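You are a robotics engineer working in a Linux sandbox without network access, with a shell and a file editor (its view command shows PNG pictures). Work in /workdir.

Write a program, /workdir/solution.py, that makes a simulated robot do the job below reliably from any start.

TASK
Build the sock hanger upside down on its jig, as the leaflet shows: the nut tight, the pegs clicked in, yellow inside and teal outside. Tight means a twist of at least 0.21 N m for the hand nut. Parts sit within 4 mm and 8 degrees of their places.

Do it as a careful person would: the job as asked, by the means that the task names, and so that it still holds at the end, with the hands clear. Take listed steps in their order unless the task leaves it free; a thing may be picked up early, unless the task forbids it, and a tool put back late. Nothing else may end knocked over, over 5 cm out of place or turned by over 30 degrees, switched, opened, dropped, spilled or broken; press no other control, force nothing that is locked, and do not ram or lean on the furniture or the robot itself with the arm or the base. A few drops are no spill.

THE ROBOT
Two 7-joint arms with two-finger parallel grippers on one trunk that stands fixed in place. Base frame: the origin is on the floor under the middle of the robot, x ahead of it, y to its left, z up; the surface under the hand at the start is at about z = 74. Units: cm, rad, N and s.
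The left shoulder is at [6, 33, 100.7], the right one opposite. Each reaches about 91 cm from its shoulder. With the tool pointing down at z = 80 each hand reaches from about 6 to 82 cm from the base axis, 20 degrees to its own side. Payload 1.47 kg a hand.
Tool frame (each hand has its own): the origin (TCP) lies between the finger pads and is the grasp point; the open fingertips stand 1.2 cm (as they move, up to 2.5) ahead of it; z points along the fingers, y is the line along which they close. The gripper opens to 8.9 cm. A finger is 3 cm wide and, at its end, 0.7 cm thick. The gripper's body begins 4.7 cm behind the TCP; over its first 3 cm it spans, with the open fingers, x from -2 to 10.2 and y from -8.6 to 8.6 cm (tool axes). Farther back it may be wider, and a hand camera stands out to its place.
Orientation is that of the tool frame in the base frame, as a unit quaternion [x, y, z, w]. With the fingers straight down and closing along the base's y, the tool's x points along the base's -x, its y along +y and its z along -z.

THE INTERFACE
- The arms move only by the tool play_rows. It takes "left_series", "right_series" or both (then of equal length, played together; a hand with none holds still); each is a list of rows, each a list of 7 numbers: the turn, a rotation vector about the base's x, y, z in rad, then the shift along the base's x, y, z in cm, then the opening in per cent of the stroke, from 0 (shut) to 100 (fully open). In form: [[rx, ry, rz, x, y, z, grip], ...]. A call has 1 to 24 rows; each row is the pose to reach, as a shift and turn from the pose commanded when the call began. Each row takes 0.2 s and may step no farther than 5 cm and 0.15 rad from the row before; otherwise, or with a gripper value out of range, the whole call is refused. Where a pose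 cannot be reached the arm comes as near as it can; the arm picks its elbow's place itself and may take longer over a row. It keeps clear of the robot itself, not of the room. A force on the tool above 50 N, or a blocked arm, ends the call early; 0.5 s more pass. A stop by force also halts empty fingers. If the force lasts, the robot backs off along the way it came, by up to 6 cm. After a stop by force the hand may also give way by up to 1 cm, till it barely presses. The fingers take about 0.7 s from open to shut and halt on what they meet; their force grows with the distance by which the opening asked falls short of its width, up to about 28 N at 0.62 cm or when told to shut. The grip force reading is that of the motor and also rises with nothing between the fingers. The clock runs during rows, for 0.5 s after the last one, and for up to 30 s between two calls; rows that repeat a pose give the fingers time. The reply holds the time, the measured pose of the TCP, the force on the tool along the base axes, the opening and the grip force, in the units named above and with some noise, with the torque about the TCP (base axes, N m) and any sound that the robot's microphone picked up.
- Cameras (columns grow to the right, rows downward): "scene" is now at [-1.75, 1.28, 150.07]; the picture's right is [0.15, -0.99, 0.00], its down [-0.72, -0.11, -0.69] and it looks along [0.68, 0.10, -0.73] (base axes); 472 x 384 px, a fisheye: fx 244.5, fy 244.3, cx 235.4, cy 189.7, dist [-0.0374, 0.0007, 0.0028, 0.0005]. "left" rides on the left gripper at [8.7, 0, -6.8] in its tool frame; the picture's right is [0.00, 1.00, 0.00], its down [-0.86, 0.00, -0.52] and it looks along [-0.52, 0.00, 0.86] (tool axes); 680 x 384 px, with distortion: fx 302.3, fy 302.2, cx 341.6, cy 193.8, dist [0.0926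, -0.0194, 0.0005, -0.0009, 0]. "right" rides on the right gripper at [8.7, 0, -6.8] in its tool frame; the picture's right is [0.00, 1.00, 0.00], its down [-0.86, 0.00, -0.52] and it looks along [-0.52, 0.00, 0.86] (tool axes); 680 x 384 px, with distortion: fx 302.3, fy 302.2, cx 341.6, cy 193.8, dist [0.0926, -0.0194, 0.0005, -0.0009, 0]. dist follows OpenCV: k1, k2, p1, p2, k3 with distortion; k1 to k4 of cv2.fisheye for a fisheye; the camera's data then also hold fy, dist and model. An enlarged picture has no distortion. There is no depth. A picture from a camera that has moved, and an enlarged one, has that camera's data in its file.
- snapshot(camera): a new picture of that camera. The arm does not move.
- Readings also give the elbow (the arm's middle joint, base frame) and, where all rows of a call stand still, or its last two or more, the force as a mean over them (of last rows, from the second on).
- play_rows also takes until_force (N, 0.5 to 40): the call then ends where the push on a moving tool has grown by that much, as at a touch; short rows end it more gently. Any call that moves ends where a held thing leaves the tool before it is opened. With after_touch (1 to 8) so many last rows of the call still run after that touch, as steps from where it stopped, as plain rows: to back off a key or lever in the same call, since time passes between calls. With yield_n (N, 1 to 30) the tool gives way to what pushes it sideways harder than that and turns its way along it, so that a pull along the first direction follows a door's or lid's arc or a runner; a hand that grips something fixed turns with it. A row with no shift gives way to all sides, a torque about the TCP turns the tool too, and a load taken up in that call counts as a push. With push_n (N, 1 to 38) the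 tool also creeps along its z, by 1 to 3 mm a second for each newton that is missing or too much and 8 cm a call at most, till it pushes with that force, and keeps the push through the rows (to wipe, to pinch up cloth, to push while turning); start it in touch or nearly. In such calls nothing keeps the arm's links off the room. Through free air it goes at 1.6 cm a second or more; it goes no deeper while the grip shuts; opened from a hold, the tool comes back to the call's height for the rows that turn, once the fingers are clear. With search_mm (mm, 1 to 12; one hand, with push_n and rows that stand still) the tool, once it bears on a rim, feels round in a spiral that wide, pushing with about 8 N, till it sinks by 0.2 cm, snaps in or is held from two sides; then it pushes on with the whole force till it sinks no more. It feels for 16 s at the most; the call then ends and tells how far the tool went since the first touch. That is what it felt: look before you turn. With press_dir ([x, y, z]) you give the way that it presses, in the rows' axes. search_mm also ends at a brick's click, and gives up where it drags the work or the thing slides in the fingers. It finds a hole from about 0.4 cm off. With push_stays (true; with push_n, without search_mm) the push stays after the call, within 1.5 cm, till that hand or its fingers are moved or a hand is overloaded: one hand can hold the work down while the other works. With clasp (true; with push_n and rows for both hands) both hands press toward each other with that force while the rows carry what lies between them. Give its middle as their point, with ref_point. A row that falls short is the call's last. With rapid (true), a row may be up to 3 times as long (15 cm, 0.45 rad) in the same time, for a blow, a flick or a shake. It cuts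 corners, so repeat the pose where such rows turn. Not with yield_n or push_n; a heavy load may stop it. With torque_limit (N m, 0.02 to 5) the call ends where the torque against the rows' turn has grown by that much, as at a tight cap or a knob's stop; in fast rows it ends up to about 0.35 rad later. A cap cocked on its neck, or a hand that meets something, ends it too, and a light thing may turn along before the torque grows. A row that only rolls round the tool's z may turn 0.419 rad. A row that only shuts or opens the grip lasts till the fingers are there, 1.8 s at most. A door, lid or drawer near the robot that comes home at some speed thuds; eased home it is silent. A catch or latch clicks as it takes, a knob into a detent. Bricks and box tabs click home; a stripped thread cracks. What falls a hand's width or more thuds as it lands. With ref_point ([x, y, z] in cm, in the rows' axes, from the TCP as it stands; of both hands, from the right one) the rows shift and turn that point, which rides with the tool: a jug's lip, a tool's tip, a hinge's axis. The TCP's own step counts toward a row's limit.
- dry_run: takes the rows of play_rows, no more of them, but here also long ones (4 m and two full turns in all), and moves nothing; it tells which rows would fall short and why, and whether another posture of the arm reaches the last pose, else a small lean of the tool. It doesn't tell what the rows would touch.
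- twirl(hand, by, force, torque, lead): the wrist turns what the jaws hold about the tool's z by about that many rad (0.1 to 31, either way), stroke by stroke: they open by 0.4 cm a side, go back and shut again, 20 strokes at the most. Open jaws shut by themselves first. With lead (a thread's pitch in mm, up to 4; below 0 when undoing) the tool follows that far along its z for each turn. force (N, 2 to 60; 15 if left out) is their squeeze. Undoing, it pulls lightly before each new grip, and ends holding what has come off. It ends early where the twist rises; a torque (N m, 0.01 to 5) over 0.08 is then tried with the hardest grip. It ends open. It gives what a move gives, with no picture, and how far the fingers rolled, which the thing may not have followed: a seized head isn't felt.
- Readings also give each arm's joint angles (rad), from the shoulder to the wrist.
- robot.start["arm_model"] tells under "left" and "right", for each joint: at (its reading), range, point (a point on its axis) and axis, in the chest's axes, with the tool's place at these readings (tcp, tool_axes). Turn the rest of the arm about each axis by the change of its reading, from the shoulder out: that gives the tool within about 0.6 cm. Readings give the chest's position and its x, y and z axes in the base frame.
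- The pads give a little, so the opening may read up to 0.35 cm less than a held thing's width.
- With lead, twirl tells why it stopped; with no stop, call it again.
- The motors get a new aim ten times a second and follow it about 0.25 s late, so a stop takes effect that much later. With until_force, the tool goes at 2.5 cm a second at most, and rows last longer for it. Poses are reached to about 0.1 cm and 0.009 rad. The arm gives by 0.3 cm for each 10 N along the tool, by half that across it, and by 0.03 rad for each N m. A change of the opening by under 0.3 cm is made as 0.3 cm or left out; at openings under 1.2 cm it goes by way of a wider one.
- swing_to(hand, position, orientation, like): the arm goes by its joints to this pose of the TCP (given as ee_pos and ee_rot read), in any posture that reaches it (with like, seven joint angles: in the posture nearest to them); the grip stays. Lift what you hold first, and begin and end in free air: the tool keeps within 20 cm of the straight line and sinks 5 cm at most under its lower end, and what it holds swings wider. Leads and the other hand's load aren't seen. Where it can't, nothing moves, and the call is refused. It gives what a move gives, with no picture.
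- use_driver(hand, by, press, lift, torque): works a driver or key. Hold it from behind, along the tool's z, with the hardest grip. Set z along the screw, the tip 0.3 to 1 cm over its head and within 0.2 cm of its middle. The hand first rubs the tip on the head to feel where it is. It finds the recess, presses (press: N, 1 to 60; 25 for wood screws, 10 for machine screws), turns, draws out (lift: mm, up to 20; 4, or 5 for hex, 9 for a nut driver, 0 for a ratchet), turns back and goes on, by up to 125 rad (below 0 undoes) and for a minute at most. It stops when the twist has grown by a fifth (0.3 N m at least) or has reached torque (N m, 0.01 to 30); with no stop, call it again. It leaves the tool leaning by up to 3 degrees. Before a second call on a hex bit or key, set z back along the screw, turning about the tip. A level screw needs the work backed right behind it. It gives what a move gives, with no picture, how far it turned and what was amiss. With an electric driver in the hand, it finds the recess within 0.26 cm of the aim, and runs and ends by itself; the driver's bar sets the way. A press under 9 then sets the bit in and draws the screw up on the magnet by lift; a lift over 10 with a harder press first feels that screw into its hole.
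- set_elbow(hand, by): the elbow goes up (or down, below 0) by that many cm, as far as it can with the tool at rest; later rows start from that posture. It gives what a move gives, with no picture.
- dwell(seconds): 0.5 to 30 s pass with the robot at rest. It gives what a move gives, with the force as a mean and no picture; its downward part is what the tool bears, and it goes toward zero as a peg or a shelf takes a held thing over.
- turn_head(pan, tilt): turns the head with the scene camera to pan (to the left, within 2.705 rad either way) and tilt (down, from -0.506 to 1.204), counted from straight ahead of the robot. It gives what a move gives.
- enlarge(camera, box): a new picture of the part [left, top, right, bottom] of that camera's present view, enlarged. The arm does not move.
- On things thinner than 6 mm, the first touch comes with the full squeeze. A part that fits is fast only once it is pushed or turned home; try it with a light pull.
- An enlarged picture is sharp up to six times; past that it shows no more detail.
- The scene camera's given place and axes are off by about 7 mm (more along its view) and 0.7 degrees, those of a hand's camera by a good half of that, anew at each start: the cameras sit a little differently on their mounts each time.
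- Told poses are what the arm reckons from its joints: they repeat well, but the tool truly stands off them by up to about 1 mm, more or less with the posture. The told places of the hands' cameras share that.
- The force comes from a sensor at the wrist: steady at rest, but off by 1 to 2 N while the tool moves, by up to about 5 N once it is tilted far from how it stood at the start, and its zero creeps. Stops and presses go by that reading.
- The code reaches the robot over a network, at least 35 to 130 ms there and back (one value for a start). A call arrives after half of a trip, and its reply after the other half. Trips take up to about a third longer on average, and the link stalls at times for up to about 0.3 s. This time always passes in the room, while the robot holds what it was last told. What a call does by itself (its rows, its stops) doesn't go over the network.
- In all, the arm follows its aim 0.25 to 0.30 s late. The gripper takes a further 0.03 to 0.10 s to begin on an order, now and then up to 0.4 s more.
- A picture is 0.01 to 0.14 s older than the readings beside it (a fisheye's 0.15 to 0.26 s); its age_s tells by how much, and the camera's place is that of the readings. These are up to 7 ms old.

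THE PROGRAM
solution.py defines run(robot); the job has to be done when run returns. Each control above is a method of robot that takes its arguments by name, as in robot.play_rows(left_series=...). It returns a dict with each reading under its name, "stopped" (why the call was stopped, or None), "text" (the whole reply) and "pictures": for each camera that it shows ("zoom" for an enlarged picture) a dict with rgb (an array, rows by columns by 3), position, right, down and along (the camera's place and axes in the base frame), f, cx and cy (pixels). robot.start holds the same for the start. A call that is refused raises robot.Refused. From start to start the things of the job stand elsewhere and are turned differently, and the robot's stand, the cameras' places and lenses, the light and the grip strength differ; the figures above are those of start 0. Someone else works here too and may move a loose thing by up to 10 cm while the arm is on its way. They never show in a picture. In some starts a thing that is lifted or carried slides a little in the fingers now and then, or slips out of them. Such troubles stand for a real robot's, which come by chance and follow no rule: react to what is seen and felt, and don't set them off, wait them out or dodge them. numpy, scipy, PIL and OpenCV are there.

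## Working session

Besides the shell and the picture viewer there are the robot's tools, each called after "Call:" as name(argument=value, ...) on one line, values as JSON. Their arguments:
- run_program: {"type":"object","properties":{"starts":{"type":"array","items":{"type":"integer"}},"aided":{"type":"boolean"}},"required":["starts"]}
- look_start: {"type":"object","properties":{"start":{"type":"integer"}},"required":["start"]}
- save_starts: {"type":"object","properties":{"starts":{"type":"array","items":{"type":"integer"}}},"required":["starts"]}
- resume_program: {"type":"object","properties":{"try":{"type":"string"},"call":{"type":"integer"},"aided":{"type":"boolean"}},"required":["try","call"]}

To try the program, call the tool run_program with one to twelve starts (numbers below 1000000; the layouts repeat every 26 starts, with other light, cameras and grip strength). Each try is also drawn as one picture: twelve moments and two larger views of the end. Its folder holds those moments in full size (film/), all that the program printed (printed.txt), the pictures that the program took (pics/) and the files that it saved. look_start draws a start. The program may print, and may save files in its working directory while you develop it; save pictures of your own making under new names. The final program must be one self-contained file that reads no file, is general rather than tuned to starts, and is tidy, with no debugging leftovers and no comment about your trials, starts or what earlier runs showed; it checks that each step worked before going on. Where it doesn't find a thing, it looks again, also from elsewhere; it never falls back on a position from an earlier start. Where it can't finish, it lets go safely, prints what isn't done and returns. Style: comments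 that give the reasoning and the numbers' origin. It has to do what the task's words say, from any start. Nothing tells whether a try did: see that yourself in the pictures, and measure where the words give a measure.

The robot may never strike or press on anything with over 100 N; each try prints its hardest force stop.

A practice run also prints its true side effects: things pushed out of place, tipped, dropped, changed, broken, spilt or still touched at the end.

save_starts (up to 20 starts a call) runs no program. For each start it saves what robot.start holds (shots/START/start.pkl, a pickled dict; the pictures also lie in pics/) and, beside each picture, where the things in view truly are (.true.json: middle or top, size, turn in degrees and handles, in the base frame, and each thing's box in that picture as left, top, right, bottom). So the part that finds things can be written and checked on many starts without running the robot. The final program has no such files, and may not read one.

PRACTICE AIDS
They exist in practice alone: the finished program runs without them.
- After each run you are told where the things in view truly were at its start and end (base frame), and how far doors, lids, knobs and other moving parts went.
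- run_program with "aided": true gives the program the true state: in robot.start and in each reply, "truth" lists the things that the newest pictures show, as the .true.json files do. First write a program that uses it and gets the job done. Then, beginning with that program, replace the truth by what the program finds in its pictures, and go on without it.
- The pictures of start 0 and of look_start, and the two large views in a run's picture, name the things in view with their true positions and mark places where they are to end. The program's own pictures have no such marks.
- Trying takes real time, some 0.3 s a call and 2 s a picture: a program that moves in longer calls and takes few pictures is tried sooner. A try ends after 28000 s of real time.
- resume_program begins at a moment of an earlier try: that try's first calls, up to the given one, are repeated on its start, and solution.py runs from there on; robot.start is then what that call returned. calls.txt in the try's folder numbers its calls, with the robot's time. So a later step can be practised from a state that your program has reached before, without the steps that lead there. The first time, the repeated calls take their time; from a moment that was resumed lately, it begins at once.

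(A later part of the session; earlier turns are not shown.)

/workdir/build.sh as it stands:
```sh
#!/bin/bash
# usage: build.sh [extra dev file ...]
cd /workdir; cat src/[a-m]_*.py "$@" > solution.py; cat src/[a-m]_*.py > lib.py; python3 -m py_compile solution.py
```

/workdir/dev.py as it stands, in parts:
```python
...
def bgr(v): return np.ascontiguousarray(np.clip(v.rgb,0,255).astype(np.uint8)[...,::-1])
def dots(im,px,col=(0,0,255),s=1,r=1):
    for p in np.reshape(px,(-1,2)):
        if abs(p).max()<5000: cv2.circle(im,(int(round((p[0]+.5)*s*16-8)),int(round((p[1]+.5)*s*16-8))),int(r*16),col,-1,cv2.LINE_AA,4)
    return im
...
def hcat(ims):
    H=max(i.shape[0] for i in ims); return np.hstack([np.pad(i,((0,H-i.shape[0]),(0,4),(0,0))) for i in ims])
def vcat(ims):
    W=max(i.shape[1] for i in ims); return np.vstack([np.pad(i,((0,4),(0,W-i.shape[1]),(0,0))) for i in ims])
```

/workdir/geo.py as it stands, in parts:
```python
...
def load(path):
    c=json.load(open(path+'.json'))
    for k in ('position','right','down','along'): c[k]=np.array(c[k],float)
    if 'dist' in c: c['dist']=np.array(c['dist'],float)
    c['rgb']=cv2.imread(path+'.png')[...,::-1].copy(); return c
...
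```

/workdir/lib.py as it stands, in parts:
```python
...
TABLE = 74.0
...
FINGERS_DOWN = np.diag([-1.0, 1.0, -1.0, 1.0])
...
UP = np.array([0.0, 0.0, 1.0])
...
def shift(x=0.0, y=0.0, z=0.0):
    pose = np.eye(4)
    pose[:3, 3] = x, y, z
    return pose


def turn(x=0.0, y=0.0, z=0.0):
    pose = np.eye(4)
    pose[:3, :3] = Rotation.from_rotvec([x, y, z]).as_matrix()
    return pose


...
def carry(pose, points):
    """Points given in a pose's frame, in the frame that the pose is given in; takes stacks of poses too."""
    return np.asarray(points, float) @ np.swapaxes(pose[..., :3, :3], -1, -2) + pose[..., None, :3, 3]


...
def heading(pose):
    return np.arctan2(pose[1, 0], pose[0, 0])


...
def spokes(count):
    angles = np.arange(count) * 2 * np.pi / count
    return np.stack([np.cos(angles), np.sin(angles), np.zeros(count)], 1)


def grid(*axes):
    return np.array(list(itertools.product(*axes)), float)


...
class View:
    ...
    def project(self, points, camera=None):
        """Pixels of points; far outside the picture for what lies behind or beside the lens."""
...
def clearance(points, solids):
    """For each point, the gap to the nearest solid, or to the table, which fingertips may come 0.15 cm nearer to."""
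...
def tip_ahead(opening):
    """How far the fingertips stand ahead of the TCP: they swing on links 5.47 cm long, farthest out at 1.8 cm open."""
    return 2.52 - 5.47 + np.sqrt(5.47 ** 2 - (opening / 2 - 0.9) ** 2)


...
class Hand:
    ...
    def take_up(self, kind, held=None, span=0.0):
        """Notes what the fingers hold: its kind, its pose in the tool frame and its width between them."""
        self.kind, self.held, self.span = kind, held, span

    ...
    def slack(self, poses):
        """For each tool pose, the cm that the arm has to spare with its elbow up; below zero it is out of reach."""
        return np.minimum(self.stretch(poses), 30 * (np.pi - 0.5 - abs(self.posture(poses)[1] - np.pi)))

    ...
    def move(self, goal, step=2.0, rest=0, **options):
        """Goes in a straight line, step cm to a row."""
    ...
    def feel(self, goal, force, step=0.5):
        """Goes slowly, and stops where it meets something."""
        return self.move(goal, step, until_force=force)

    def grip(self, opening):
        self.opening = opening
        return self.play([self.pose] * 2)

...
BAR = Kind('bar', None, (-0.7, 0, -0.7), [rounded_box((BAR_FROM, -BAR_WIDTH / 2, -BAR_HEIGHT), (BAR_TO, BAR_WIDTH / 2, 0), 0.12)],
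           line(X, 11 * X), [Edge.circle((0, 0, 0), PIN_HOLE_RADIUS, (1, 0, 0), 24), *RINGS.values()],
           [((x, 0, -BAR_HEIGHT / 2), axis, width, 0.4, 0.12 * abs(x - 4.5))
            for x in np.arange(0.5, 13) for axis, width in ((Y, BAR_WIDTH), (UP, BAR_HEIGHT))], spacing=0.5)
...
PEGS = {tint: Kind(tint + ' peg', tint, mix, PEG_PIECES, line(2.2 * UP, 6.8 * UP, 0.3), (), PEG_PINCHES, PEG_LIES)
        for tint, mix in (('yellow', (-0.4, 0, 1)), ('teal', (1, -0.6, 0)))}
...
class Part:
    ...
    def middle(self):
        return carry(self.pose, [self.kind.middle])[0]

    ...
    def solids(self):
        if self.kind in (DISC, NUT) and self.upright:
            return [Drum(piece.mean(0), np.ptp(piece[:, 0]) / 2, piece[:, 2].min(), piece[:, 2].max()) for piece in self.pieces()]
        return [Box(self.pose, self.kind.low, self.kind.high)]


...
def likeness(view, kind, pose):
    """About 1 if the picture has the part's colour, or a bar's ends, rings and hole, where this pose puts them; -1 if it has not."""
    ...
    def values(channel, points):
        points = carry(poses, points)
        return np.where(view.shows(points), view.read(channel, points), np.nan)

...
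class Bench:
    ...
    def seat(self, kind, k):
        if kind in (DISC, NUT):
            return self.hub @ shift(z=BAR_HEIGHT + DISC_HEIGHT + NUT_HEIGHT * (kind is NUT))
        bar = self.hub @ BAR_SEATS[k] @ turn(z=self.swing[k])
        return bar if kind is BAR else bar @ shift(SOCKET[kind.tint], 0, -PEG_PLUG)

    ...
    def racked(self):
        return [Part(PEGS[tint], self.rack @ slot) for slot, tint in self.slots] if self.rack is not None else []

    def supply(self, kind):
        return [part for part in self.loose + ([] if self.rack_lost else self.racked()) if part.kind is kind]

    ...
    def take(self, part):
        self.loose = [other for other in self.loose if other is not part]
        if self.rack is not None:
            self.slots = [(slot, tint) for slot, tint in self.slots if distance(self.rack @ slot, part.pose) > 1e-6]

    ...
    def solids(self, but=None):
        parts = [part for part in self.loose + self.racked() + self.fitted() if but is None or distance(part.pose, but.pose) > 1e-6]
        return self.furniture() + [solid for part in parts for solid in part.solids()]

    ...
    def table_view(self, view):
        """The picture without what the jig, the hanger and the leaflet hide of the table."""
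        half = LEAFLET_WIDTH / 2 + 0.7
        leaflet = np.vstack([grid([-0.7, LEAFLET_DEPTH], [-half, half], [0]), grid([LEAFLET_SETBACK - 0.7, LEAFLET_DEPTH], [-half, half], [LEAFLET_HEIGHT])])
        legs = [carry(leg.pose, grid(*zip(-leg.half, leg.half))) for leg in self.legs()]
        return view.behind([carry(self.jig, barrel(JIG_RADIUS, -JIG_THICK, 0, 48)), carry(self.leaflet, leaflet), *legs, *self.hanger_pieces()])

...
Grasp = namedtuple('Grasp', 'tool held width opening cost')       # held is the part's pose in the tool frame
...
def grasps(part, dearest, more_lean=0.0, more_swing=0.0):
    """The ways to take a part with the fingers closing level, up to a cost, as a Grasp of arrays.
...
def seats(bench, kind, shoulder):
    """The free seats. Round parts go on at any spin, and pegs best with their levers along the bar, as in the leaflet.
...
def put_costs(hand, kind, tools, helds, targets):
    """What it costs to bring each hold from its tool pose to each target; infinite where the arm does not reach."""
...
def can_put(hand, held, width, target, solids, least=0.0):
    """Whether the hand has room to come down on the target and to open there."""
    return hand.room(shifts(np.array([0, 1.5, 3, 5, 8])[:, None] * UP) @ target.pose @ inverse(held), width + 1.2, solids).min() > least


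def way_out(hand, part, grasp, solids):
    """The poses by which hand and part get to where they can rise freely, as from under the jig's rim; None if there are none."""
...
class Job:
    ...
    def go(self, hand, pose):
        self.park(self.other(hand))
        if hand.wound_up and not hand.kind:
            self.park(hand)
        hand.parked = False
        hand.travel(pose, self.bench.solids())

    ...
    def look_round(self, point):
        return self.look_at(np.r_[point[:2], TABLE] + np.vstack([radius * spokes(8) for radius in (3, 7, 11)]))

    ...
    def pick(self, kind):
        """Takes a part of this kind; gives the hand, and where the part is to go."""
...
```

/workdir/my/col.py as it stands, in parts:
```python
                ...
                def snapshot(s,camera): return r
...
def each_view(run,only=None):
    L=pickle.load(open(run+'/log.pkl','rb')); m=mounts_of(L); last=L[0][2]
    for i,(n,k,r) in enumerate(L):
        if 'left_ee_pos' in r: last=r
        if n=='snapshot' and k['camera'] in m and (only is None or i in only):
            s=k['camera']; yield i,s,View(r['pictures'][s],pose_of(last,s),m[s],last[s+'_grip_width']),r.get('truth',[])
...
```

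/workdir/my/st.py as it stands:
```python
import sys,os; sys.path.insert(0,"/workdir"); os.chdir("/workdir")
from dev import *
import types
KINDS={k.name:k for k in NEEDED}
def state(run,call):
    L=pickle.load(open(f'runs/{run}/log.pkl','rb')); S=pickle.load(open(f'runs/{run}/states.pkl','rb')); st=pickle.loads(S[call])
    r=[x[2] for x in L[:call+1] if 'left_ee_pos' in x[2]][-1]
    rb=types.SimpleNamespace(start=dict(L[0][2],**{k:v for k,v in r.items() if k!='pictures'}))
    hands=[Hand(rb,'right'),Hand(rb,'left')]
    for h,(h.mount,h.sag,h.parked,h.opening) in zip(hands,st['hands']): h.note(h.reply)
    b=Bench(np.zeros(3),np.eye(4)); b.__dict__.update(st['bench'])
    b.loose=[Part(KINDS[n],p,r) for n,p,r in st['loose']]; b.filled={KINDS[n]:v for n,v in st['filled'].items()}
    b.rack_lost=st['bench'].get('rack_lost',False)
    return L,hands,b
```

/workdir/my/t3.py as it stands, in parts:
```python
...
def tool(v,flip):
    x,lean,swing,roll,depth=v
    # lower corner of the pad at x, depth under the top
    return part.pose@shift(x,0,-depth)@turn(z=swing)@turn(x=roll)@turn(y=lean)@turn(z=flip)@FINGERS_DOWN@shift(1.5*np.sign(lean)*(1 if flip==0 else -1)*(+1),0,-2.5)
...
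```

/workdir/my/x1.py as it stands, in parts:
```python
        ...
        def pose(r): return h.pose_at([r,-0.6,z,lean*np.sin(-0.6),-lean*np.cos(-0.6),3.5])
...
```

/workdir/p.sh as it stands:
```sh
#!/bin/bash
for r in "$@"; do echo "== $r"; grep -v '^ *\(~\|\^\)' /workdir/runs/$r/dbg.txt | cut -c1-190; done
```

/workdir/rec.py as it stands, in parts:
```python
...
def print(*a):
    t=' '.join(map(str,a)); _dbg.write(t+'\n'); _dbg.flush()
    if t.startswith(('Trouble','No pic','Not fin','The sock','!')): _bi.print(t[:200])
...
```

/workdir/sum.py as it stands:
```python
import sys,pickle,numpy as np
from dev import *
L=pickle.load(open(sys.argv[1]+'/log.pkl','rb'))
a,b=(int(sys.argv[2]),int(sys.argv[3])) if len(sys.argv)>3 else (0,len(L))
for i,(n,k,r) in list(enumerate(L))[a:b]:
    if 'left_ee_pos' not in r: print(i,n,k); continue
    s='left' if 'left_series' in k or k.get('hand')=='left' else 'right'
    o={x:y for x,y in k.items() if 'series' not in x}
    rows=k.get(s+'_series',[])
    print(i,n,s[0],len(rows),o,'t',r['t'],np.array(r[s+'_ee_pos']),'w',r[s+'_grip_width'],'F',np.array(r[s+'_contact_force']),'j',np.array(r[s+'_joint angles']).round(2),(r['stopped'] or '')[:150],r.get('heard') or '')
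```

```bash
cd /workdir && cat my/v1.py my/col.py; python3 sum.py runs/027_start124 515 530 | cut -c1-150; ./p.sh 027_start117 | grep -n -B8 -A14 'Trouble: a pose' | cut -c1-150
```

```text
import sys; sys.path.insert(0,'/workdir')
from dev import *
L,V=calibrated_views(sys.argv[1])
sel=list(map(int,sys.argv[2:]))
if not sel: print(sorted(V)); sys.exit()
ims=[cv2.putText(bgr(V[k]),str(k),(5,20),0,0.7,(0,0,255),2) for k in sel]
cv2.imwrite('my/a.png',vcat([hcat(ims[i:i+2]) for i in range(0,len(ims),2)]))
import sys,glob; sys.path.insert(0,'/workdir')
from dev import *
def parts_of(T):
    P=[]
    for t in T:
        p=shift(*t['centre'])@turn(z=np.radians(t['yaw']))
        if t.get('tilt',0)>3: continue
        if 'arm' in t['name']: P.append(Part(BAR,p@shift(-6.2,0,.7)))
        elif 'disc' in t['name']: P.append(Part(DISC,p@shift(z=.8)))
        elif 'nut' in t['name']: P.append(Part(NUT,p@shift(z=.7)))
        elif 'swivel' in t['name']: P.append(Part(PEGS[t['name'].split()[0]],p@shift(z=-3.6)))
    return P
def mounts_of(L):
    """by the calibration pictures in the log"""
    m={}; last=L[0][2]
    for n,k,r in L:
        if 'left_ee_pos' in r: last=r
        if n=='snapshot' and k['camera']!='scene' and k['camera'] not in m and last[k['camera']+'_grip_width']>8.7:
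            class R:
                start=dict(L[0][2],**{x:y for x,y in last.items() if x!='pictures'})
                def snapshot(s,camera): return r
            h=Hand(R(),k['camera'])
            if h.calibrate(): m[k['camera']]=h.mount
    return m
def each_view(run,only=None):
    L=pickle.load(open(run+'/log.pkl','rb')); m=mounts_of(L); last=L[0][2]
    for i,(n,k,r) in enumerate(L):
        if 'left_ee_pos' in r: last=r
        if n=='snapshot' and k['camera'] in m and (only is None or i in only):
            s=k['camera']; yield i,s,View(r['pictures'][s],pose_of(last,s),m[s],last[s+'_grip_width']),r.get('truth',[])
if __name__=='__main__':
    D={}
    for run in sorted(glob.glob('runs/023*'))+['runs/019_start1','runs/019_start3']:
        S=pickle.load(open(run+'/states.pkl','rb')); jig=pickle.loads(list(S.values())[0])['bench']['jig'] if S else None
        for i,s,v,T in each_view(run):
            P=parts_of(T)
            def put(name,pts,vv):
                ok=vv.shows(pts)
                if ok.sum()>=4: D.setdefault(name,[]).append((run[5:],i,np.array([v.read(c,pts[ok]) for c in v.logs]).T))
            for p in P:
                if np.linalg.norm(p.middle-v.eye)>45 or p.kind is BAR: continue
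                if sum(q.kind in PEGS.values() for q in P)>=8 and p.kind in PEGS.values(): continue
                hid=[x for q in P if q is not p and (q.kind in PEGS.values() or q.kind is NUT) for x in q.pieces()]
                if jig is not None and p.middle[2]<81: hid.append(carry(jig,barrel(JIG_RADIUS,-JIG_THICK,0,48)))
                put(p.kind.tint,carry(p.pose,p.kind.face),v.behind(hid))
            if jig is not None and len(P)<8:
                put('wood',carry(jig,np.vstack([r*spokes(24) for r in (6,9,12,14.5)])),v.behind([x for q in P if q.middle[2]>81 for x in q.pieces()],5))
    pickle.dump(D,open('my/col.pkl','wb'))
    for k,v in D.items(): print(k,len(v))
515 play_rows r 4 {} t 928.4 [49.53 -2.77 89.9 ] w 1.2 F [-3.1 -3.4 18.2] j [ 0.42  0.39  0.22  1.72 -0.08  1.2   0.12]  
516 play_rows r 4 {} t 929.9 [49.51 -2.78 89.84] w 1.2 F [-2.8 -3.2 23.1] j [ 0.41  0.38  0.22  1.73 -0.08  1.18  0.12]  
517 play_rows r 4 {} t 931.3 [49.46 -2.79 89.46] w 1.2 F [-2.4 -1.8 23.9] j [ 0.42  0.38  0.22  1.74 -0.08  1.17  0.13]  snap
518 play_rows r 4 {} t 932.7 [49.35 -2.94 89.48] w 1.2 F [2.6 2.6 7.8] j [ 0.41  0.37  0.22  1.76 -0.07  1.16  0.12]  
519 play_rows r 4 {} t 934.1 [49.4  -2.93 89.47] w 1.2 F [3.5 3.3 3.1] j [ 0.41  0.38  0.22  1.74 -0.08  1.18  0.13]  
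520 play_rows r 2 {} t 935.7 [49.39 -2.94 89.48] w 2.4 F [0.7 0.5 0.6] j [ 0.41  0.38  0.22  1.74 -0.08  1.18  0.13]  
521 play_rows r 5 {} t 937.4 [49.25 -3.18 95.14] w 2.4 F [0.5 0.6 0.9] j [ 0.41  0.34  0.22  1.63 -0.07  1.35  0.12]  
522 snapshot {'camera': 'right'}
523 play_rows r 7 {} t 939.6 [ 58.92   2.64 112.34] w 3.01 F [ 0.5 -0.7  0.4] j [ 0.43  0.36  0.22  1.22 -0.11  1.28  0.12]  
524 snapshot {'camera': 'right'}
525 play_rows r 20 {} t 944.8 [40.91 -3.41 97.73] w 3.01 F [ 0.3 -0.2  0.4] j [ 0.41 -0.16  0.34  2.22 -0.12  0.93 -2.21]  
526 play_rows r 2 {} t 945.8 [40.1 -3.6 97.2] w 3.01 F [ 0.2 -0.2  0.4] j [ 0.42 -0.18  0.33  2.26 -0.11  0.91 -2.33]  
527 snapshot {'camera': 'right'}
528 play_rows r 7 {} t 977.9 [57.82 -5.71 95.02] w 3.01 F [ 0.3 -0.2  1.2] j [ 0.26  0.58  0.19  1.29  0.13  1.46 -2.22]  
529 snapshot {'camera': 'right'}
28- after True [61.04 -0.96] 29.7 sag -0.03 swing [ 0.  -0.1  0.   0.   0.   0. ]
29-@ 71 bar cpu 6
30-pick bar left [65.44 16.95 74.7 ] 167.2 lean 1.05 open 2.9 cost 2.4 seat None t 153.3
31- hold [-0.   -0.   -0.03] [ 0.003  0.012 -0.002] [0.91 1.   1.   1.  ] True 1.21
32- aim [ 0.07 -0.05  0.07] [ 0.012  0.002 -0.009] hub [61.04 -0.96] 29.7 sag -0.03
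33- down 0.01 [ 0.1  0.4 -0.1] None
34-@ 86 bar cpu 10
35-pick bar left [54.86  9.67 82.38] 119.7 lean 0.00 open 2.9 cost 0.0 seat 2 t 176.4
36:Trouble: a pose is out of reach
37- hold [ 0.02  0.01 -0.04] [-0.     0.     0.001] [0.88 1.   0.65 1.  ] True 1.21
38- aim [ 0.01  0.08 -0.02] [ 0.003 -0.004  0.002] hub [61.04 -0.96] 29.7 sag -0.03
39- down 0.06 [0.  0.1 0.8] None
40-No picture from there: a pose is out of reach
41- inspect False [('bar', 0), ('bar', 1), ('bar', 4)] 29.7 [ 0.  -0.1  0.   0.   0.   0. ]
42- inspect True [('bar', 4)] 29.7 [ 0.1 -0.1  0.   0.   0.   0. ]
43-No picture from there: a pose is out of reach
44- inspect False [('bar', 4)] 29.7 [ 0.1 -0.1  0.   0.   0.   0. ]
45-No picture from there: a pose is out of reach
46- inspect False [('bar', 4)] 29.7 [ 0.1 -0.1  0.   0.   0.   0. ]
47-No picture from there: a pose is out of reach
48- inspect False [('bar', 4)] 29.7 [ 0.1 -0.1  0.   0.   0.   0. ]
49-No picture from there: the robot refused a move: row 1 steps farther than a row can; nothing moved
50-No picture from there: a pose is out of reach
```

```bash
cd /workdir && cat > my/v1.py <<'E'
import sys; sys.path.insert(0,'/workdir'); sys.path.insert(0,'/workdir/my')
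from col import *
sel=list(map(int,sys.argv[2:]))
V={i:v for i,s,v,T in each_view(sys.argv[1],set(sel) or None)}
if not sel: print(sorted(V)); sys.exit()
ims=[cv2.putText(bgr(V[k]),str(k),(5,20),0,0.7,(0,0,255),2) for k in sel]
cv2.imwrite('my/a.png',vcat([hcat(ims[i:i+2]) for i in range(0,len(ims),2)]))
E
python3 sum.py runs/027_start117 71 104 | cut -c1-170 | grep -v snapshot
python3 - <<'E'
import sys; sys.path.insert(0,'/workdir/my')
from st import *; from col import each_view
L,hands,b=state('027_start124',524)
print({k.name:v for k,v in b.filled.items()})
for i,s,v,T in each_view('runs/027_start124',{524}):
    im=cv2.resize(bgr(v),None,fx=2,fy=2,interpolation=cv2.INTER_CUBIC)
    for kind in PEGS.values():
        for k in range(6):
            p=b.seat(kind,k); print(kind.name,k,round(likeness(v,kind,p),2),end='; '); dots(im,v.project(carry(p,kind.face)),(0,0,255),2,1)
    cv2.imwrite('my/a.png',im[0:600,300:1100])
E
```

```text
72 play_rows l 18 {} t 153.3 [54.98 19.31 79.  ] w 2.87 F [ 0.3  0.1 -0.2] j [-0.16  0.79  0.5   2.57  0.16 -1.23 -0.36]  
74 play_rows l 9 {'until_force': 6} t 157.4 [58.76 18.43 76.85] w 2.87 F [ 0.1  0.6 -0.3] j [-0.12  0.88  0.46  2.41  0.16 -1.17 -0.39]  
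75 play_rows l 2 {} t 158.6 [58.8  18.42 76.85] w 1.21 F [0.4 0.6 0.3] j [-0.12  0.87  0.47  2.41  0.17 -1.15 -0.39]  
76 play_rows l 1 {'until_force': 8} t 159.4 [58.82 18.45 77.13] w 1.21 F [ 0.1  0.5 -0.4] j [-0.13  0.87  0.47  2.42  0.15 -1.16 -0.38]  
77 play_rows l 2 {'until_force': 8} t 160.4 [58.76 18.49 78.09] w 1.21 F [-0.3  0.4 -0.4] j [-0.13  0.84  0.48  2.44  0.16 -1.14 -0.38]  
78 play_rows l 14 {} t 163.8 [51.46 15.6  90.66] w 1.21 F [ 0.2 -0.1 -0.2] j [-1.01  0.61  0.9   2.35 -1.68 -0.55  0.44]  
79 set_elbow l 0 {'hand': 'left', 'by': 20} t 165.1 [51.46 15.54 90.73] w 1.21 F [ 0.   0.3 -0.4] j [-0.55  0.43  0.41  2.35 -1.52 -0.81  0.42]  
80 play_rows l 6 {'until_force': 8} t 167.2 [51.46 15.62 87.64] w 1.21 F [ 0.3  0.3 -0.2] j [-0.54  0.52  0.4   2.38 -1.44 -0.8   0.29]  
82 play_rows l 2 {} t 168.3 [51.61 15.59 85.74] w 1.21 F [ 0.1  0.1 -0.4] j [-0.53  0.57  0.39  2.37 -1.42 -0.79  0.22]  
83 play_rows l 8 {'until_force': 3} t 170.4 [51.53 15.53 84.52] w 1.21 F [ 0.1  0.4 -0.1] j [-0.52  0.61  0.38  2.37 -1.39 -0.79  0.17] stopped in row 8 (left hand): the 
84 play_rows l 2 {} t 171.6 [51.52 15.63 84.53] w 2.45 F [ 0.2  0.  -0.3] j [-0.52  0.6   0.38  2.37 -1.4  -0.78  0.17]  
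85 play_rows l 5 {} t 173.3 [51.49 15.65 90.54] w 2.45 F [0.2 0.  0.3] j [-0.54  0.42  0.4   2.34 -1.54 -0.8   0.45]  
87 play_rows l 10 {} t 176.4 [55.75  8.1  88.93] w 2.92 F [ 0.5  0.1 -0.6] j [ 0.56  1.1  -0.41  0.62 -2.78 -1.47  2.42]  
89 play_rows l 9 {'until_force': 6} t 179.0 [55.76  8.28 84.45] w 2.92 F [ 0.   0.  -0.2] j [ 0.59  1.08 -0.41  0.78 -2.76 -1.33  2.39]  
90 play_rows l 2 {} t 180.5 [55.75  8.23 84.47] w 1.21 F [-0.3  0.3 -0.4] j [ 0.6   1.09 -0.42  0.77 -2.77 -1.34  2.4 ]  
91 play_rows l 1 {'until_force': 8} t 181.2 [55.73  8.23 84.69] w 1.21 F [-0.1  0.6 -0.5] j [ 0.59  1.08 -0.41  0.78 -2.76 -1.34  2.38]  
92 play_rows l 2 {'until_force': 8} t 182.3 [55.71  8.14 85.86] w 1.21 F [-0.3  0.4 -1.2] j [ 0.6   1.06 -0.43  0.78 -2.77 -1.35  2.4 ]  
93 play_rows l 8 {} t 184.3 [53.39  3.61 90.72] w 1.21 F [ 0.1  0.5 -0.6] j [ 0.68  1.14 -0.64  0.52 -2.57 -1.56  3.  ]  
94 play_rows l 2 {} t 185.2 [53.44  3.61 90.62] w 1.21 F [-0.1 -0.1 -0.6] j [ 0.65  1.19 -0.64  0.41 -2.54 -1.6   3.02]  
95 play_rows l 6 {'until_force': 5} t 186.6 [53.42  3.6  92.25] w 1.21 F [-0.2  0.3 -0.5] j [ 0.66  1.17 -0.7   0.42 -2.5  -1.62  3.01]  
96 play_rows l 6 {} t 188.5 [55.66  8.22 90.7 ] w 1.21 F [ 0.3  0.1 -0.5] j [ 0.62  1.15 -0.75  0.55 -2.48 -1.58  2.34]  
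97 play_rows l 6 {'until_force': 8} t 190.5 [55.73  8.12 87.65] w 1.21 F [ 0.1  0.2 -0.5] j [ 0.67  1.12 -0.74  0.71 -2.48 -1.47  2.29]  
99 play_rows l 3 {} t 191.8 [55.74  8.16 85.62] w 1.21 F [-0.5  0.3 -0.1] j [ 0.7   1.11 -0.74  0.82 -2.48 -1.39  2.26]  
100 play_rows l 8 {'until_force': 3} t 193.9 [55.73  8.2  84.49] w 1.21 F [0.  0.1 0.8] j [ 0.7   1.13 -0.74  0.81 -2.48 -1.38  2.27] stopped in row 7 (left hand): the fo
101 play_rows l 2 {} t 195.1 [55.83  8.21 84.45] w 2.45 F [-0.3  0.2  0.1] j [ 0.69  1.14 -0.74  0.8  -2.48 -1.39  2.27]  
102 play_rows l 5 {} t 196.7 [55.73  8.28 90.46] w 2.45 F [-0.4  0.  -0.5] j [ 0.63  1.15 -0.78  0.56 -2.45 -1.57  2.34]  
{'bar': {0, 1, 2, 3, 4, 5}, 'disc': {0}, 'nut': {0}, 'yellow peg': {0, 1, 2, 3, 4, 5}, 'teal peg': {0, 1, 2, 4, 5}}
yellow peg 0 1.0; yellow peg 1 1.0; yellow peg 2 1.0; yellow peg 3 1.0; yellow peg 4 1.0; yellow peg 5 1.0; teal peg 0 1.0; teal peg 1 1.0; teal peg 2 1.0; teal peg 3 -0.99; teal peg 4 1.0; teal peg 5 1.0; 
```

View /workdir/my/a.png

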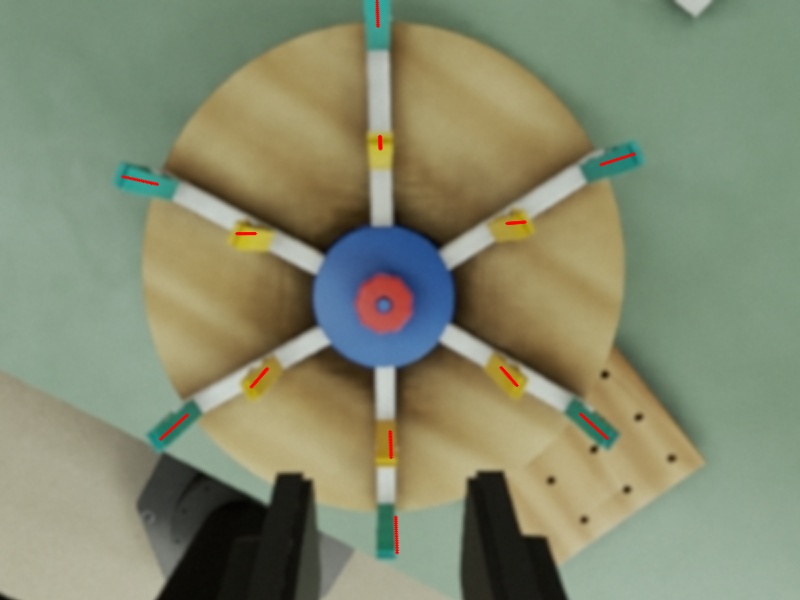

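```bash
cd /workdir && for r in 027_start112 027_start110; do ./p.sh $r | grep -B3 -A6 'Trouble: stopped' | cut -c1-150; python3 - $r <<'E'
import sys,pickle,numpy as np
L=pickle.load(open(f'runs/{sys.argv[1]}/log.pkl','rb'))
for i,(n,k,r) in enumerate(L):
    if 'left the tool' in (r.get('stopped') or ''):
        for j in range(i-3,i+7):
            n,k,r=L[j]
            if n=='snapshot':
                print(j,'snap',[(t['name'][:12],t['centre'],t['yaw'],t.get('tilt')) for t in r.get('truth',[]) if t.get('tilt',0)>3]); continue
            s='left' if 'left_series' in k or k.get('hand')=='left' else 'right'
            print(j,n,r['t'],r[s+'_ee_pos'],r[s+'_grip_width'],r.get('heard'),(r['stopped'] or '')[:60])
print([ (i,t) for i,(n,k,r) in enumerate(L) for t in r.get('truth',[]) if t.get('tilt',0)>20][-1])
print([ i for i,(n,k,r) in enumerate(L) for t in r.get('truth',[]) if t.get('tilt',0)>20 and n=='snapshot'])
E
done
```

```text
 after True [61.07 -6.  ] 30.5 sag -0.05 swing [-0.   0.  -0.   0.   0.   0.1]
@ 72 bar cpu 6
pick bar left [81.27 22.99 74.7 ] 78.7 lean 0.60 open 4.2 cost 4.7 seat 4 t 127.8
Trouble: stopped in row 5 (left hand): the held thing left the tool; the commanded pose is now the measured one
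 inspect True [] 30.4 [-0.5 -0.1  0.2  0.   0.   0.1]
@ 156 bar cpu 25
pick bar right [45.69 14.44 74.7 ] -83.0 lean 0.00 open 2.9 cost 0.0 seat 4 t 303.9
 hold [-0.03 -0.   -0.04] [-0.001 -0.002  0.003] [1.   1.   0.88] True 1.2
 aim [ 0.17 -0.02 -0.07] [0.    0.003 0.002] hub [61.11 -6.13] 30.6 sag 0.03
 down 0.09 [-0.2 -0.1  0.4] None
76 play_rows 132.2 [80.69, 20.91, 77.29] 1.23 None 
77 play_rows 133.2 [80.55, 20.92, 77.35] 1.23 None 
78 play_rows 134.3 [80.64, 20.88, 78.51] 1.23 None 
79 play_rows 136.2 [78.28, 21.26, 93.69] 0.0 thud stopped in row 5 (left hand): the held thing left the tool; 
80 play_rows 139.3 [54.53, -3.47, 111.84] 3.0 None 
81 snap [('hanger arm', [73.5, 24.3, 74.7], 49.0, 180)]
82 play_rows 142.9 [70.93, 18.29, 98.36] 3.0 None 
83 snap [('hanger arm', [73.5, 24.3, 74.7], 49.0, 180)]
84 play_rows 144.8 [66.49, 24.02, 98.76] 3.0 None 
85 snap [('hanger arm', [73.5, 24.3, 74.7], 49.0, 180)]
(250, {'name': 'hanger arm', 'centre': [73.5, 24.3, 74.7], 'size': [13.7, 1.2, 1.4], 'yaw': 49.0, 'tilt': 180, 'foot_top_z': [74.0, 75.4]})
[81, 83, 85, 88, 90, 93, 95, 97, 101, 104, 107, 110, 114, 119, 121, 123, 125, 127, 129, 132, 134, 136, 138, 140, 142, 144, 146, 148, 152, 154, 156, 158, 165, 170, 172, 174, 176, 179, 183, 188, 192, 195, 198, 201, 203, 207, 212, 214, 216, 218, 220, 222, 225, 227, 229, 231, 233, 235, 237, 239, 241, 244, 246, 248]
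 after True [50.96 -5.94] 24.2 sag -0.01 swing [-0.1  0.1  1.6  0.4 -0.2 -1.1]
@ 282 yellow peg cpu 18
pick yellow peg right [ 33.7  -36.34  78.35] -92.2 lean 0.00 open 2.9 cost 0.0 seat 3 t 530.9
Trouble: stopped in row 8 (right hand): the held thing left the tool; the commanded pose is now the measured one
 inspect True [] 24.1 [ 0.   0.5  1.8 -0.  -0.1 -1. ]
@ 293 yellow peg cpu 19
pick yellow peg right [ 37.79 -40.91  78.35] -92.2 lean 0.00 open 2.9 cost 0.0 seat 3 t 548.7
 hold [ 0.   -0.01  0.08] [ 0.006 -0.029 -0.001] [0.94] True 1.2
 hold2 [-0.07 -0.01  0.  ] [ 0.005 -0.001 -0.001] [0.87]
 socket [-0.02 -0.02 -0.  ] [0.96 1.  ]
286 play_rows 535.0 [33.68, -36.35, 81.85] 1.2 None 
287 play_rows 536.1 [33.68, -36.34, 82.87] 1.2 None 
288 play_rows 537.1 [33.76, -36.32, 83.91] 1.2 None 
289 play_rows 539.4 [42.95, -17.45, 92.65] 0.0 None stopped in row 8 (right hand): the held thing left the tool;
290 play_rows 541.5 [50.02, -7.55, 113.24] 3.0 None 
291 snap [('yellow swive', [41.7, -18.6, 74.6], -112.0, 90)]
292 play_rows 546.6 [40.33, -28.11, 97.19] 3.0 None 
293 snap [('yellow swive', [41.7, -18.6, 74.6], -112.0, 90)]
294 play_rows 548.7 [37.73, -40.97, 86.25] 3.0 None 
295 snap [('yellow swive', [41.7, -18.6, 74.6], -112.0, 90)]
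(335, {'name': 'yellow swivel peg', 'centre': [41.7, -18.6, 74.6], 'size': [1.8, 1.2, 7.3], 'yaw': -112.0, 'tilt': 90, 'foot_top_z': [74.0, 75.2]})
[291, 293, 295, 302, 311, 313, 321, 330, 332, 334]
```

```bash
cd /workdir && python3 - <<'E'
import sys; sys.path.insert(0,'/workdir/my')
from st import *; from col import each_view
ims=[]
for run,sel,c in(('027_start110',{293,332,334},(41.7,-18.6,74.6)),('027_start112',{83,85,88},(73.5,24.3,74.7))):
    row=[]
    for i,s,v,T in each_view('runs/'+run,sel):
        p=v.project(np.array([c]))[0].astype(int); im=np.pad(bgr(v),((110,110),(110,110),(0,0)))[p[1]:p[1]+220,p[0]:p[0]+220]
        row.append(cv2.resize(im,None,fx=2,fy=2,interpolation=cv2.INTER_CUBIC))
    ims.append(hcat(row))
cv2.imwrite('my/a.png',vcat(ims))
S=pickle.load(open('runs/027_start110/states.pkl','rb')); print(list(S))
L,hands,b=state('027_start110',list(S)[-1])
for p in b.loose: print(p.kind.name,p.middle,p.pose.round(2))
E
```

```text
[17, 31, 45, 60, 74, 90, 109, 125, 200, 221, 257, 282, 293, 311, 330]
yellow peg [ 41.77  -18.722  75.2  ] [[  0.4    0.    -0.92  45.12]
 [  0.92  -0.     0.4  -20.16]
 [  0.    -1.    -0.    75.2 ]
 [  0.     0.     0.     1.  ]]
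```

View /workdir/my/a.png

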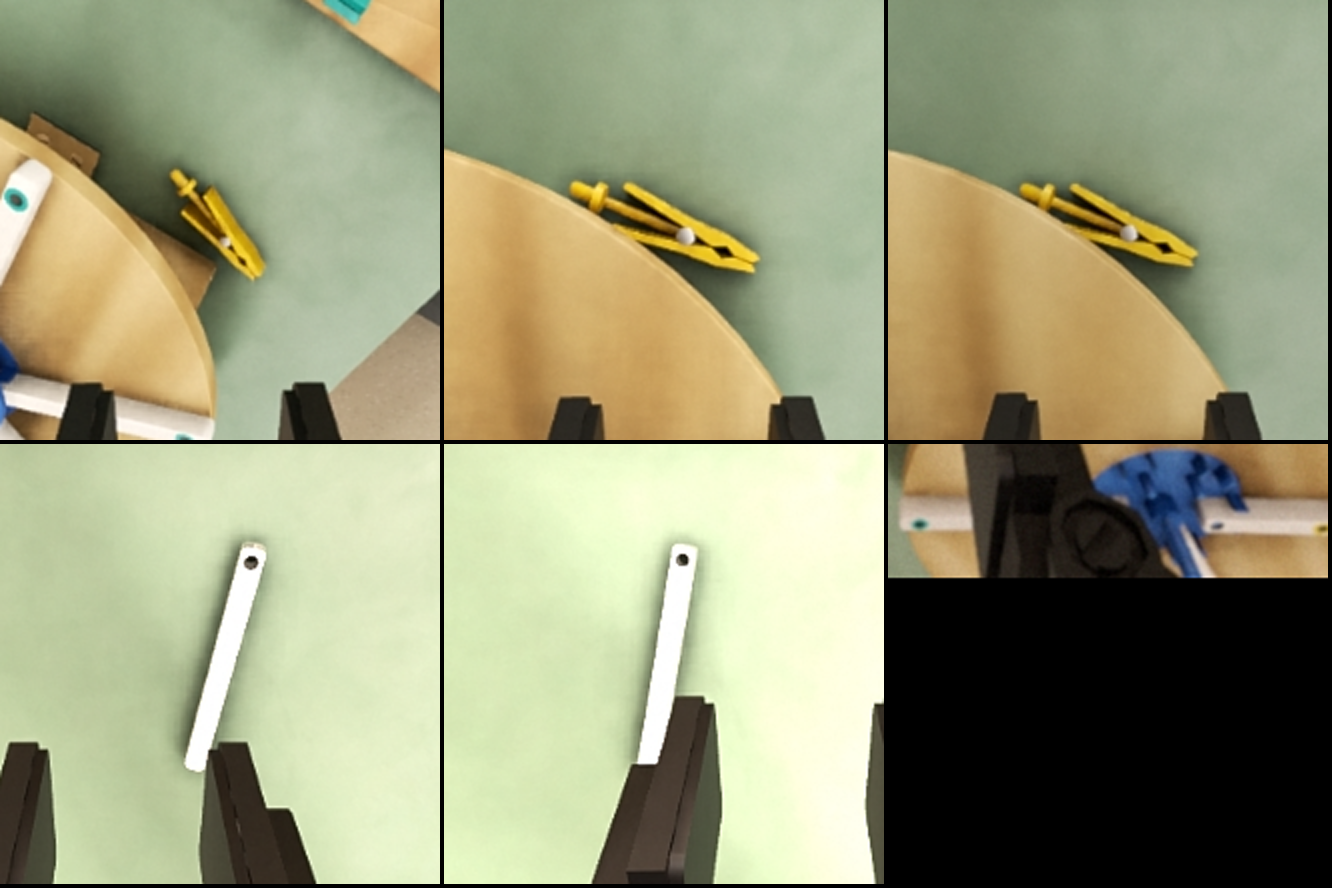

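```bash
cd /workdir && cat mock.py; python3 - <<'E'
import sys; sys.path.insert(0,'/workdir/my')
from st import *
L,hands,b=state('027_start117',557)
print(b.jig[:3,3],np.degrees(heading(b.hub)),b.rack[:3,3],{k.name:v for k,v in b.filled.items()})
p=b.supply(PEGS['teal'])[0]; print(p.middle, np.linalg.norm((p.middle-b.jig[:3,3])[:2]))
g=grasps(p,np.inf); h=hands[0]; sol=b.solids(but=p)
ok=[k for k in range(len(g.cost)) if h.slack(g.tool[k])>0.2 and g.cost[k]<3 and way_out(h,p,Grasp(*(f[k] for f in g)),sol)]
print(len(g.cost),len(ok))
for k in ok[:10]: print(g.cost[k],g.tool[k][:3,2],g.tool[k][:3,0])
T=seats(b,PEGS['teal'],h.shoulder); 
for k in ok[:5]:
    c=put_costs(h,p.kind,g.tool[k][None],g.held[k][None],T)[0]; print(c.round(1),[can_put(h,g.held[k],1.2,t,sol) for t in T])
print([ (q.kind.name,q.middle.round(1)) for q in b.loose])
E
```

```text
from dev import *
import types,time,sys
lay=pickle.load(open('my/lay.pkl','rb')); sc=pickle.load(open('my/scene.pkl','rb'))
def bench_of(s,hd=0.3):
    st=pickle.load(open(f'shots/{s}/start.pkl','rb')); rb=types.SimpleNamespace(start=st)
    hub,lf=sc[s]; hub=np.r_[hub[:2]-[.3,0],JIG_TOP]; B=Bench(hub,lf); B.hub=B.hub@turn(z=hd); B.slots=[]; pegs=[]
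    for t in lay[s][1]:
        c=np.array(t['centre']); p=shift(*c)@turn(z=np.radians(t['yaw']))
        if 'arm' in t['name']: B.loose.append(Part(BAR,p@shift(-6.2,0,.7)))
        elif 'disc' in t['name']: B.loose.append(Part(DISC,p@shift(z=.8)))
        elif 'nut' in t['name']: B.loose.append(Part(NUT,p@shift(z=.7)))
        elif 'peg' in t['name']: pegs.append((p@shift(z=-3.6),t['name'].split()[0]))
    best=None
    for f in (0,np.pi):
        for sl,n in rack_slots():
            if n!=pegs[0][1]: continue
            R=pegs[0][0]@turn(z=f)@inverse(sl)
            e=sum(min(distance(R@q,p) for q,m in rack_slots() if m==k) for p,k in pegs)
            if best is None or e<best[0]: best=e,R
    B.rack=best[1]; B.rack[2,3]=PEG_IN_RACK; B.slots=rack_slots(); B.rack_lost=False
    return [Hand(rb,'left'),Hand(rb,'right')],B
if __name__=='__main__':
  for s in map(int,sys.argv[1:]):
    hands,B=bench_of(s,0.3+s); o=[]; t0=time.time()
    for kind in NEEDED:
        while B.lacking(kind) and B.supply(kind):
            t=time.time()
            P=plan_next(B,hands,B.supply(kind),())
            if P is None: o.append(f'!!{kind.name}x{len(B.supply(kind))}'); break
            B.take(P.part); g=P.grasp; P.hand.pose=shift(z=6)@P.target.pose@inverse(g.held)
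            for h in hands: h.parked=h is not P.hand
            lean=np.arccos(min(1,-g.tool[2,2])); sw=np.linalg.norm(turn_between(g.tool@g.held,P.part.pose)); aside=np.linalg.norm((P.way_out[1]-g.tool)[:2,3])
            x=inverse(g.held)@[0,0,2.5,1]
            o.append(kind.name[0]+P.hand.side[0].upper()+(f'l{lean:.2f}' if lean>.01 else '')+(f's{sw:.1f}' if sw>.01 else '')+(f'a{aside:.0f}' if aside>.01 else '')+('X' if abs(g.held[1,1])<.5 and 'peg' in kind.name else '')+('>rest' if P.target.seat is None else '*' if 'peg' in kind.name and abs(np.sin(heading(P.target.pose)-heading(B.hub)-P.target.seat*np.pi/3))>.1 else '')+(f'({time.time()-t:.0f}s)' if time.time()-t>3 else ''))
            if P.target.seat is None: B.loose.append(Part(kind,P.target.pose))
            else: B.filled[kind].add(P.target.seat)
    print(s,' '.join(o),'%.0fs'%(time.time()-t0),flush=True)
[60.989 -1.028 81.68 ] 29.693018620493277 [ 52.167 -24.855  74.7  ] {'bar': {0, 1, 2, 3, 4, 5}, 'disc': {0}, 'nut': {0}, 'yellow peg': {0, 1, 2, 3, 4, 5}, 'teal peg': {0, 1, 3, 4, 5}}Traceback (most recent call last):
  File "<stdin>", line 5, in <module>
IndexError: list index out of range
```

```bash
cd /workdir && python3 - <<'E'
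import sys; sys.path.insert(0,'/workdir/my')
from st import *; from col import each_view
S=pickle.load(open('runs/027_start117/states.pkl','rb')); prev=None
for c in S:
    L,hands,b=state('027_start117',c); print(c,len(b.slots),sum(len(b.filled[k]) for k in PEGS.values()),b.rack_lost,[(q.kind.name[0],q.middle.round(1)) for q in b.loose if 'peg' in q.kind.name],end=' | ')
    if len(b.slots)+sum(len(b.filled[k]) for k in PEGS.values())<12 and prev: break
    prev=c
L,hands,b=state('027_start117',prev); ims=[]
for i,s,v,T in each_view('runs/027_start117',set(range(prev,c+1))):
    t=b.table_view(v); lk=[round(likeness(t,p.kind,p.pose),1) for p in b.racked()]
    if min(lk)<-0.5:
        print('\n',i,lk); im=bgr(v)
        for p in b.racked(): dots(im,v.project(carry(p.pose,p.kind.face)),(0,0,255),1,1)
        ims.append(im)
cv2.imwrite('my/a.png',hcat(ims[:2]))
E
```

```text
19 12 0 False [] | 40 12 0 False [] | 55 12 0 False [] | 71 12 0 False [] | 86 12 0 False [] | 158 12 0 False [] | 173 12 0 False [] | 188 12 0 False [] | 208 12 0 False [] | 226 12 0 False [] | 302 12 0 False [] | 323 11 1 False [] | 349 10 2 False [] | 376 9 3 False [] | 396 8 4 False [] | 414 7 5 False [] | 438 6 6 False [] | 468 4 7 False [] | 
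 440 [np.float32(-0.8), np.float32(1.0), 0.0, np.float32(0.2), 0.0, 0.0]

 442 [np.float32(0.3), 0.0, 0.0, np.float32(-0.9), np.float32(1.0), 0.0]
```

View /workdir/my/a.png

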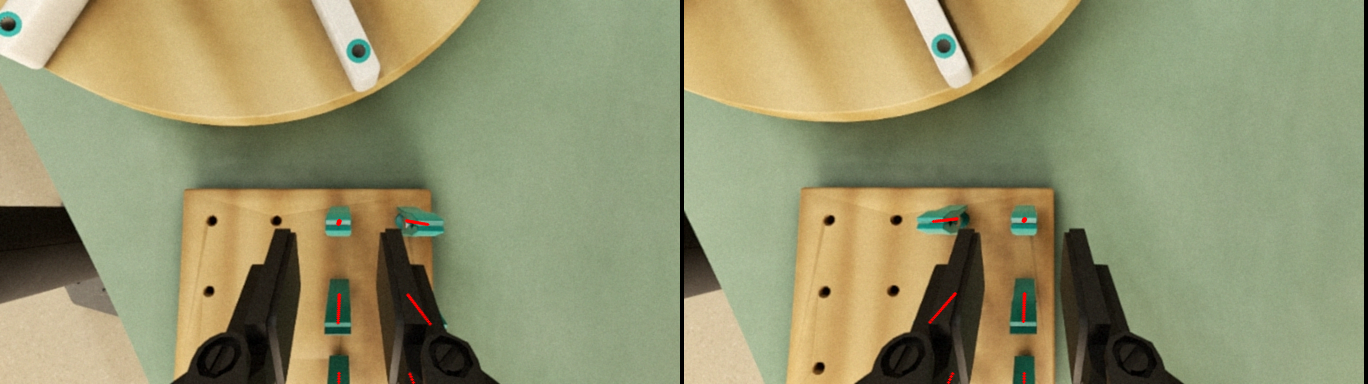

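```bash
cd /workdir && cat > my/x1.py <<'E'

def run(robot):
    r=robot.dwell(seconds=0.5)
    print(r['left_ee_pos'],r['left_joint angles'])
    for like,z in (([1.0,-0.5,0,2.27,0,1.4,0.0],105),([-1.0,-0.5,0,2.27,0,1.4,0.0],105)):
        R=Rotation.from_matrix((turn(z=np.pi+1.0)@FINGERS_DOWN)[:3,:3]).as_quat().tolist()
        try:
            r=robot.swing_to(hand='left',position=[23.8,60.8,z],orientation=R,like=like); print(r['t'],r['left_ee_pos'],r['left_joint angles'],r['text'][:300])
        except robot.Refused as e: print('refused',e)
E
./build.sh my/x1.py; cat > my/x2.py <<'E'

def truth(job,hand,name,near_to):
    r=job.robot.snapshot(camera=hand.side); T=[t for t in r['truth'] if name in t['name']]
    t=min(T,key=lambda t:np.linalg.norm(np.subtract(t['centre'],near_to))); return np.array(t['centre']),t['yaw'],t.get('tilt',0)
def drag(job,hand,name,c,top,way,lean,spin_across,force):
    """tip on the top at c; lean so that the hand stands toward way"""
    ang=np.arctan2(way[1],way[0]); best=None
    for f in (0,np.pi):
        R=turn(*np.cross(UP,way)*lean)@turn(z=ang+f+spin_across*np.pi/2)@FINGERS_DOWN
        tool=shift(c[0],c[1],top+0.3+1.0*np.sin(lean))@R@shift(z=-tip_ahead(0))
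        s=hand.slack(tool)
        if best is None or s>best[0]: best=s,tool
    tool=best[1]; hand.opening=0
    job.go(hand,shift(z=4)@tool); hand.feel(shift(z=-2)@tool,2,step=0.4); z=hand.pose[2,3]
    hand.move(shift(*way*4)@hand.pose,step=0.5,push_n=force,press_dir=[0,0,-1]); F=hand.force; dz=hand.pose[2,3]-z; st=hand.reply['stopped']
    hand.move(shift(z=8)@hand.pose,rest=1)
    c2,yaw,tilt=truth(job,hand,name,c)
    print('! drag',name,'lean',lean,'across',spin_across,'F',force,'way',way[:2].round(1),'moved',(c2-c).round(1),yaw,tilt,F,'dz %.2f'%dz,(st or '')[:40]); return c2
def assemble(self):
    b=self.bench; L=self.hands[1]; R=self.hands[0]
    bar=max([p for p in b.supply(BAR) if p.middle[0]<60],key=lambda p:np.linalg.norm(p.middle-b.jig[:3,3])); b.take(bar)
    self.look_round(bar.middle); c=truth(self,L,'arm',bar.middle)[0]; ax,ac=bar.pose[:3,0],bar.pose[:3,1]
    for way,lean,sa,F in ((ax,0,0,2),(-ax,0,1,2),(ac,0,0,2),(-ac,0.5,0,2),(ax,0.5,1,3)):
        try: c=drag(self,L,'arm',c,75.4,way,lean,sa,F)
        except Trouble as t: print('!',t)
    hand,_=self.pick(PEGS['yellow'])
    spot=max([b.jig[:2,3]+o for o in grid([-6,0,6,12],[-24,-32,-40,-48])],key=lambda p:min(clearance(np.r_[p,TABLE+6][None]+7*spokes(8),b.solids()).min(),4)-0.01*np.linalg.norm(p-[55,-35]))
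    self.go(hand,shift(*spot,86)@shift(*-hand.pose[:3,3])@hand.pose); hand.grip(4); hand.take_up(None); hand.move(shift(z=8)@hand.pose,rest=2)
    c,yaw,tilt=truth(self,hand,'yellow',np.r_[spot,74]); print('! peg',spot,c,yaw,tilt)
    for way,lean,sa,F in ((X,0,0,2),(-X,0,1,2),(Y,0.5,0,2),(-Y,0.5,1,3)):
        try: c=drag(self,hand,'yellow',c,75.2,way,lean,sa,F)
        except Trouble as t: print('!',t)
Job.assemble=assemble
E
```

```text
(no output)
```

Call:
resume_program(try="027_start106", call=111)

```text
start 106: the program ran to its end; ended at 195 s after 3 calls; force stops 0; side effects: none; picture: runs/028_start106/film.png
truly, at the start (base frame, cm): hanger arm middle [44.6, 34.1, 74.7], turned 81.0 degrees; hanger arm middle [58.9, 34.8, 74.7], turned 84.0 degrees; hanger arm middle [59.1, 20.9, 74.7], turned 176.0 degrees; hanger arm middle [46.4, 17.9, 74.7], turned -88.0 degrees; hanger arm middle [64.9, 34.2, 74.7], turned 98.0 degrees; hanger arm middle [75.5, 28.9, 74.7], turned 96.0 degrees; locking disc middle [79.8, -31.7, 74.8], turned 163.0 degrees; hand nut middle [69.0, -40.2, 74.7], turned -50.0 degrees; yellow swivel peg middle [55.1, -13.6, 78.3], turned -84.0 degrees; yellow swivel peg middle [55.6, -18.0, 78.3], turned -84.0 degrees; yellow swivel peg middle [56.1, -22.5, 78.3], turned -84.0 degrees; yellow swivel peg middle [59.3, -13.1, 78.3], turned -84.0 degrees; yellow swivel peg middle [59.8, -17.6, 78.3], turned -84.0 degrees; yellow swivel peg middle [60.2, -22.1, 78.3], turned -84.0 degrees; teal swivel peg middle [63.4, -12.7, 78.3], turned -84.0 degrees; teal swivel peg middle [63.9, -17.1, 78.3], turned -84.0 degrees
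truly, at the end (base frame, cm): hanger arm middle [68.8, -0.3, 82.4], turned -29.0 degrees; hanger arm middle [68.6, 8.5, 82.4], turned 30.0 degrees; hanger arm middle [54.8, 14.5, 82.4], turned 120.0 degrees; hanger arm middle [53.4, -0.5, 82.4], turned -149.0 degrees; hanger arm middle [61.1, -4.9, 82.4], turned -90.0 degrees; hanger arm middle [61.0, 12.9, 82.4], turned 91.0 degrees; locking disc middle [79.8, -31.7, 74.8], turned 163.0 degrees; hand nut middle [69.0, -40.2, 74.7], turned -50.0 degrees; yellow swivel peg middle [55.1, -13.6, 78.3], turned -84.0 degrees; yellow swivel peg middle [55.6, -18.0, 78.3], turned -84.0 degrees; yellow swivel peg middle [56.1, -22.5, 78.3], turned -84.0 degrees; yellow swivel peg middle [59.3, -13.1, 78.3], turned -84.0 degrees; yellow swivel peg middle [59.8, -17.6, 78.3], turned -84.0 degrees; yellow swivel peg middle [60.2, -22.1, 78.3], turned -84.0 degrees; teal swivel peg middle [63.4, -12.7, 78.3], turned -84.0 degrees; teal swivel peg middle [63.9, -17.1, 78.3], turned -84.0 degrees
[26.63, 59.6, 103.89] [2.1, -0.047, -3.077, 1.787, -3.054, -1.33, 2.276]
192.4 [23.73, 60.85, 105.0] [0.239, -0.902, -0.812, 2.229, -0.604, 1.62, 0.628] t: 192.4
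left_ee_pos: [23.73, 60.85, 105.0]
left_ee_rot: [0.877, 0.48, 0.0, 0.001]
left_contact_force: [-0.1, 0.0, -0.2]
left_ft_torque: [0.0, -0.01, 0.0]
left_grip_width: 2.92
left_grasp_force: 0.1
left_joint angles: [0.239, -0.902, -0.812, 2.229, -0.604, 1.62, 0.628]
left_elbow: [-13.29, 41.61, 12
194.7 [23.81, 60.79, 104.93] [-0.969, -0.508, -0.024, 2.279, -0.014, 1.372, 0.012] t: 194.7
left_ee_pos: [23.81, 60.79, 104.93]
left_ee_rot: [0.878, 0.479, -0.002, -0.001]
left_contact_force: [-0.2, 0.0, 0.1]
left_ft_torque: [0.0, -0.03, 0.0]
left_grip_width: 2.92
left_grasp_force: 0.0
left_joint angles: [-0.969, -0.508, -0.024, 2.279, -0.014, 1.372, 0.012]
left_elbow: [0.41, 25.1
```

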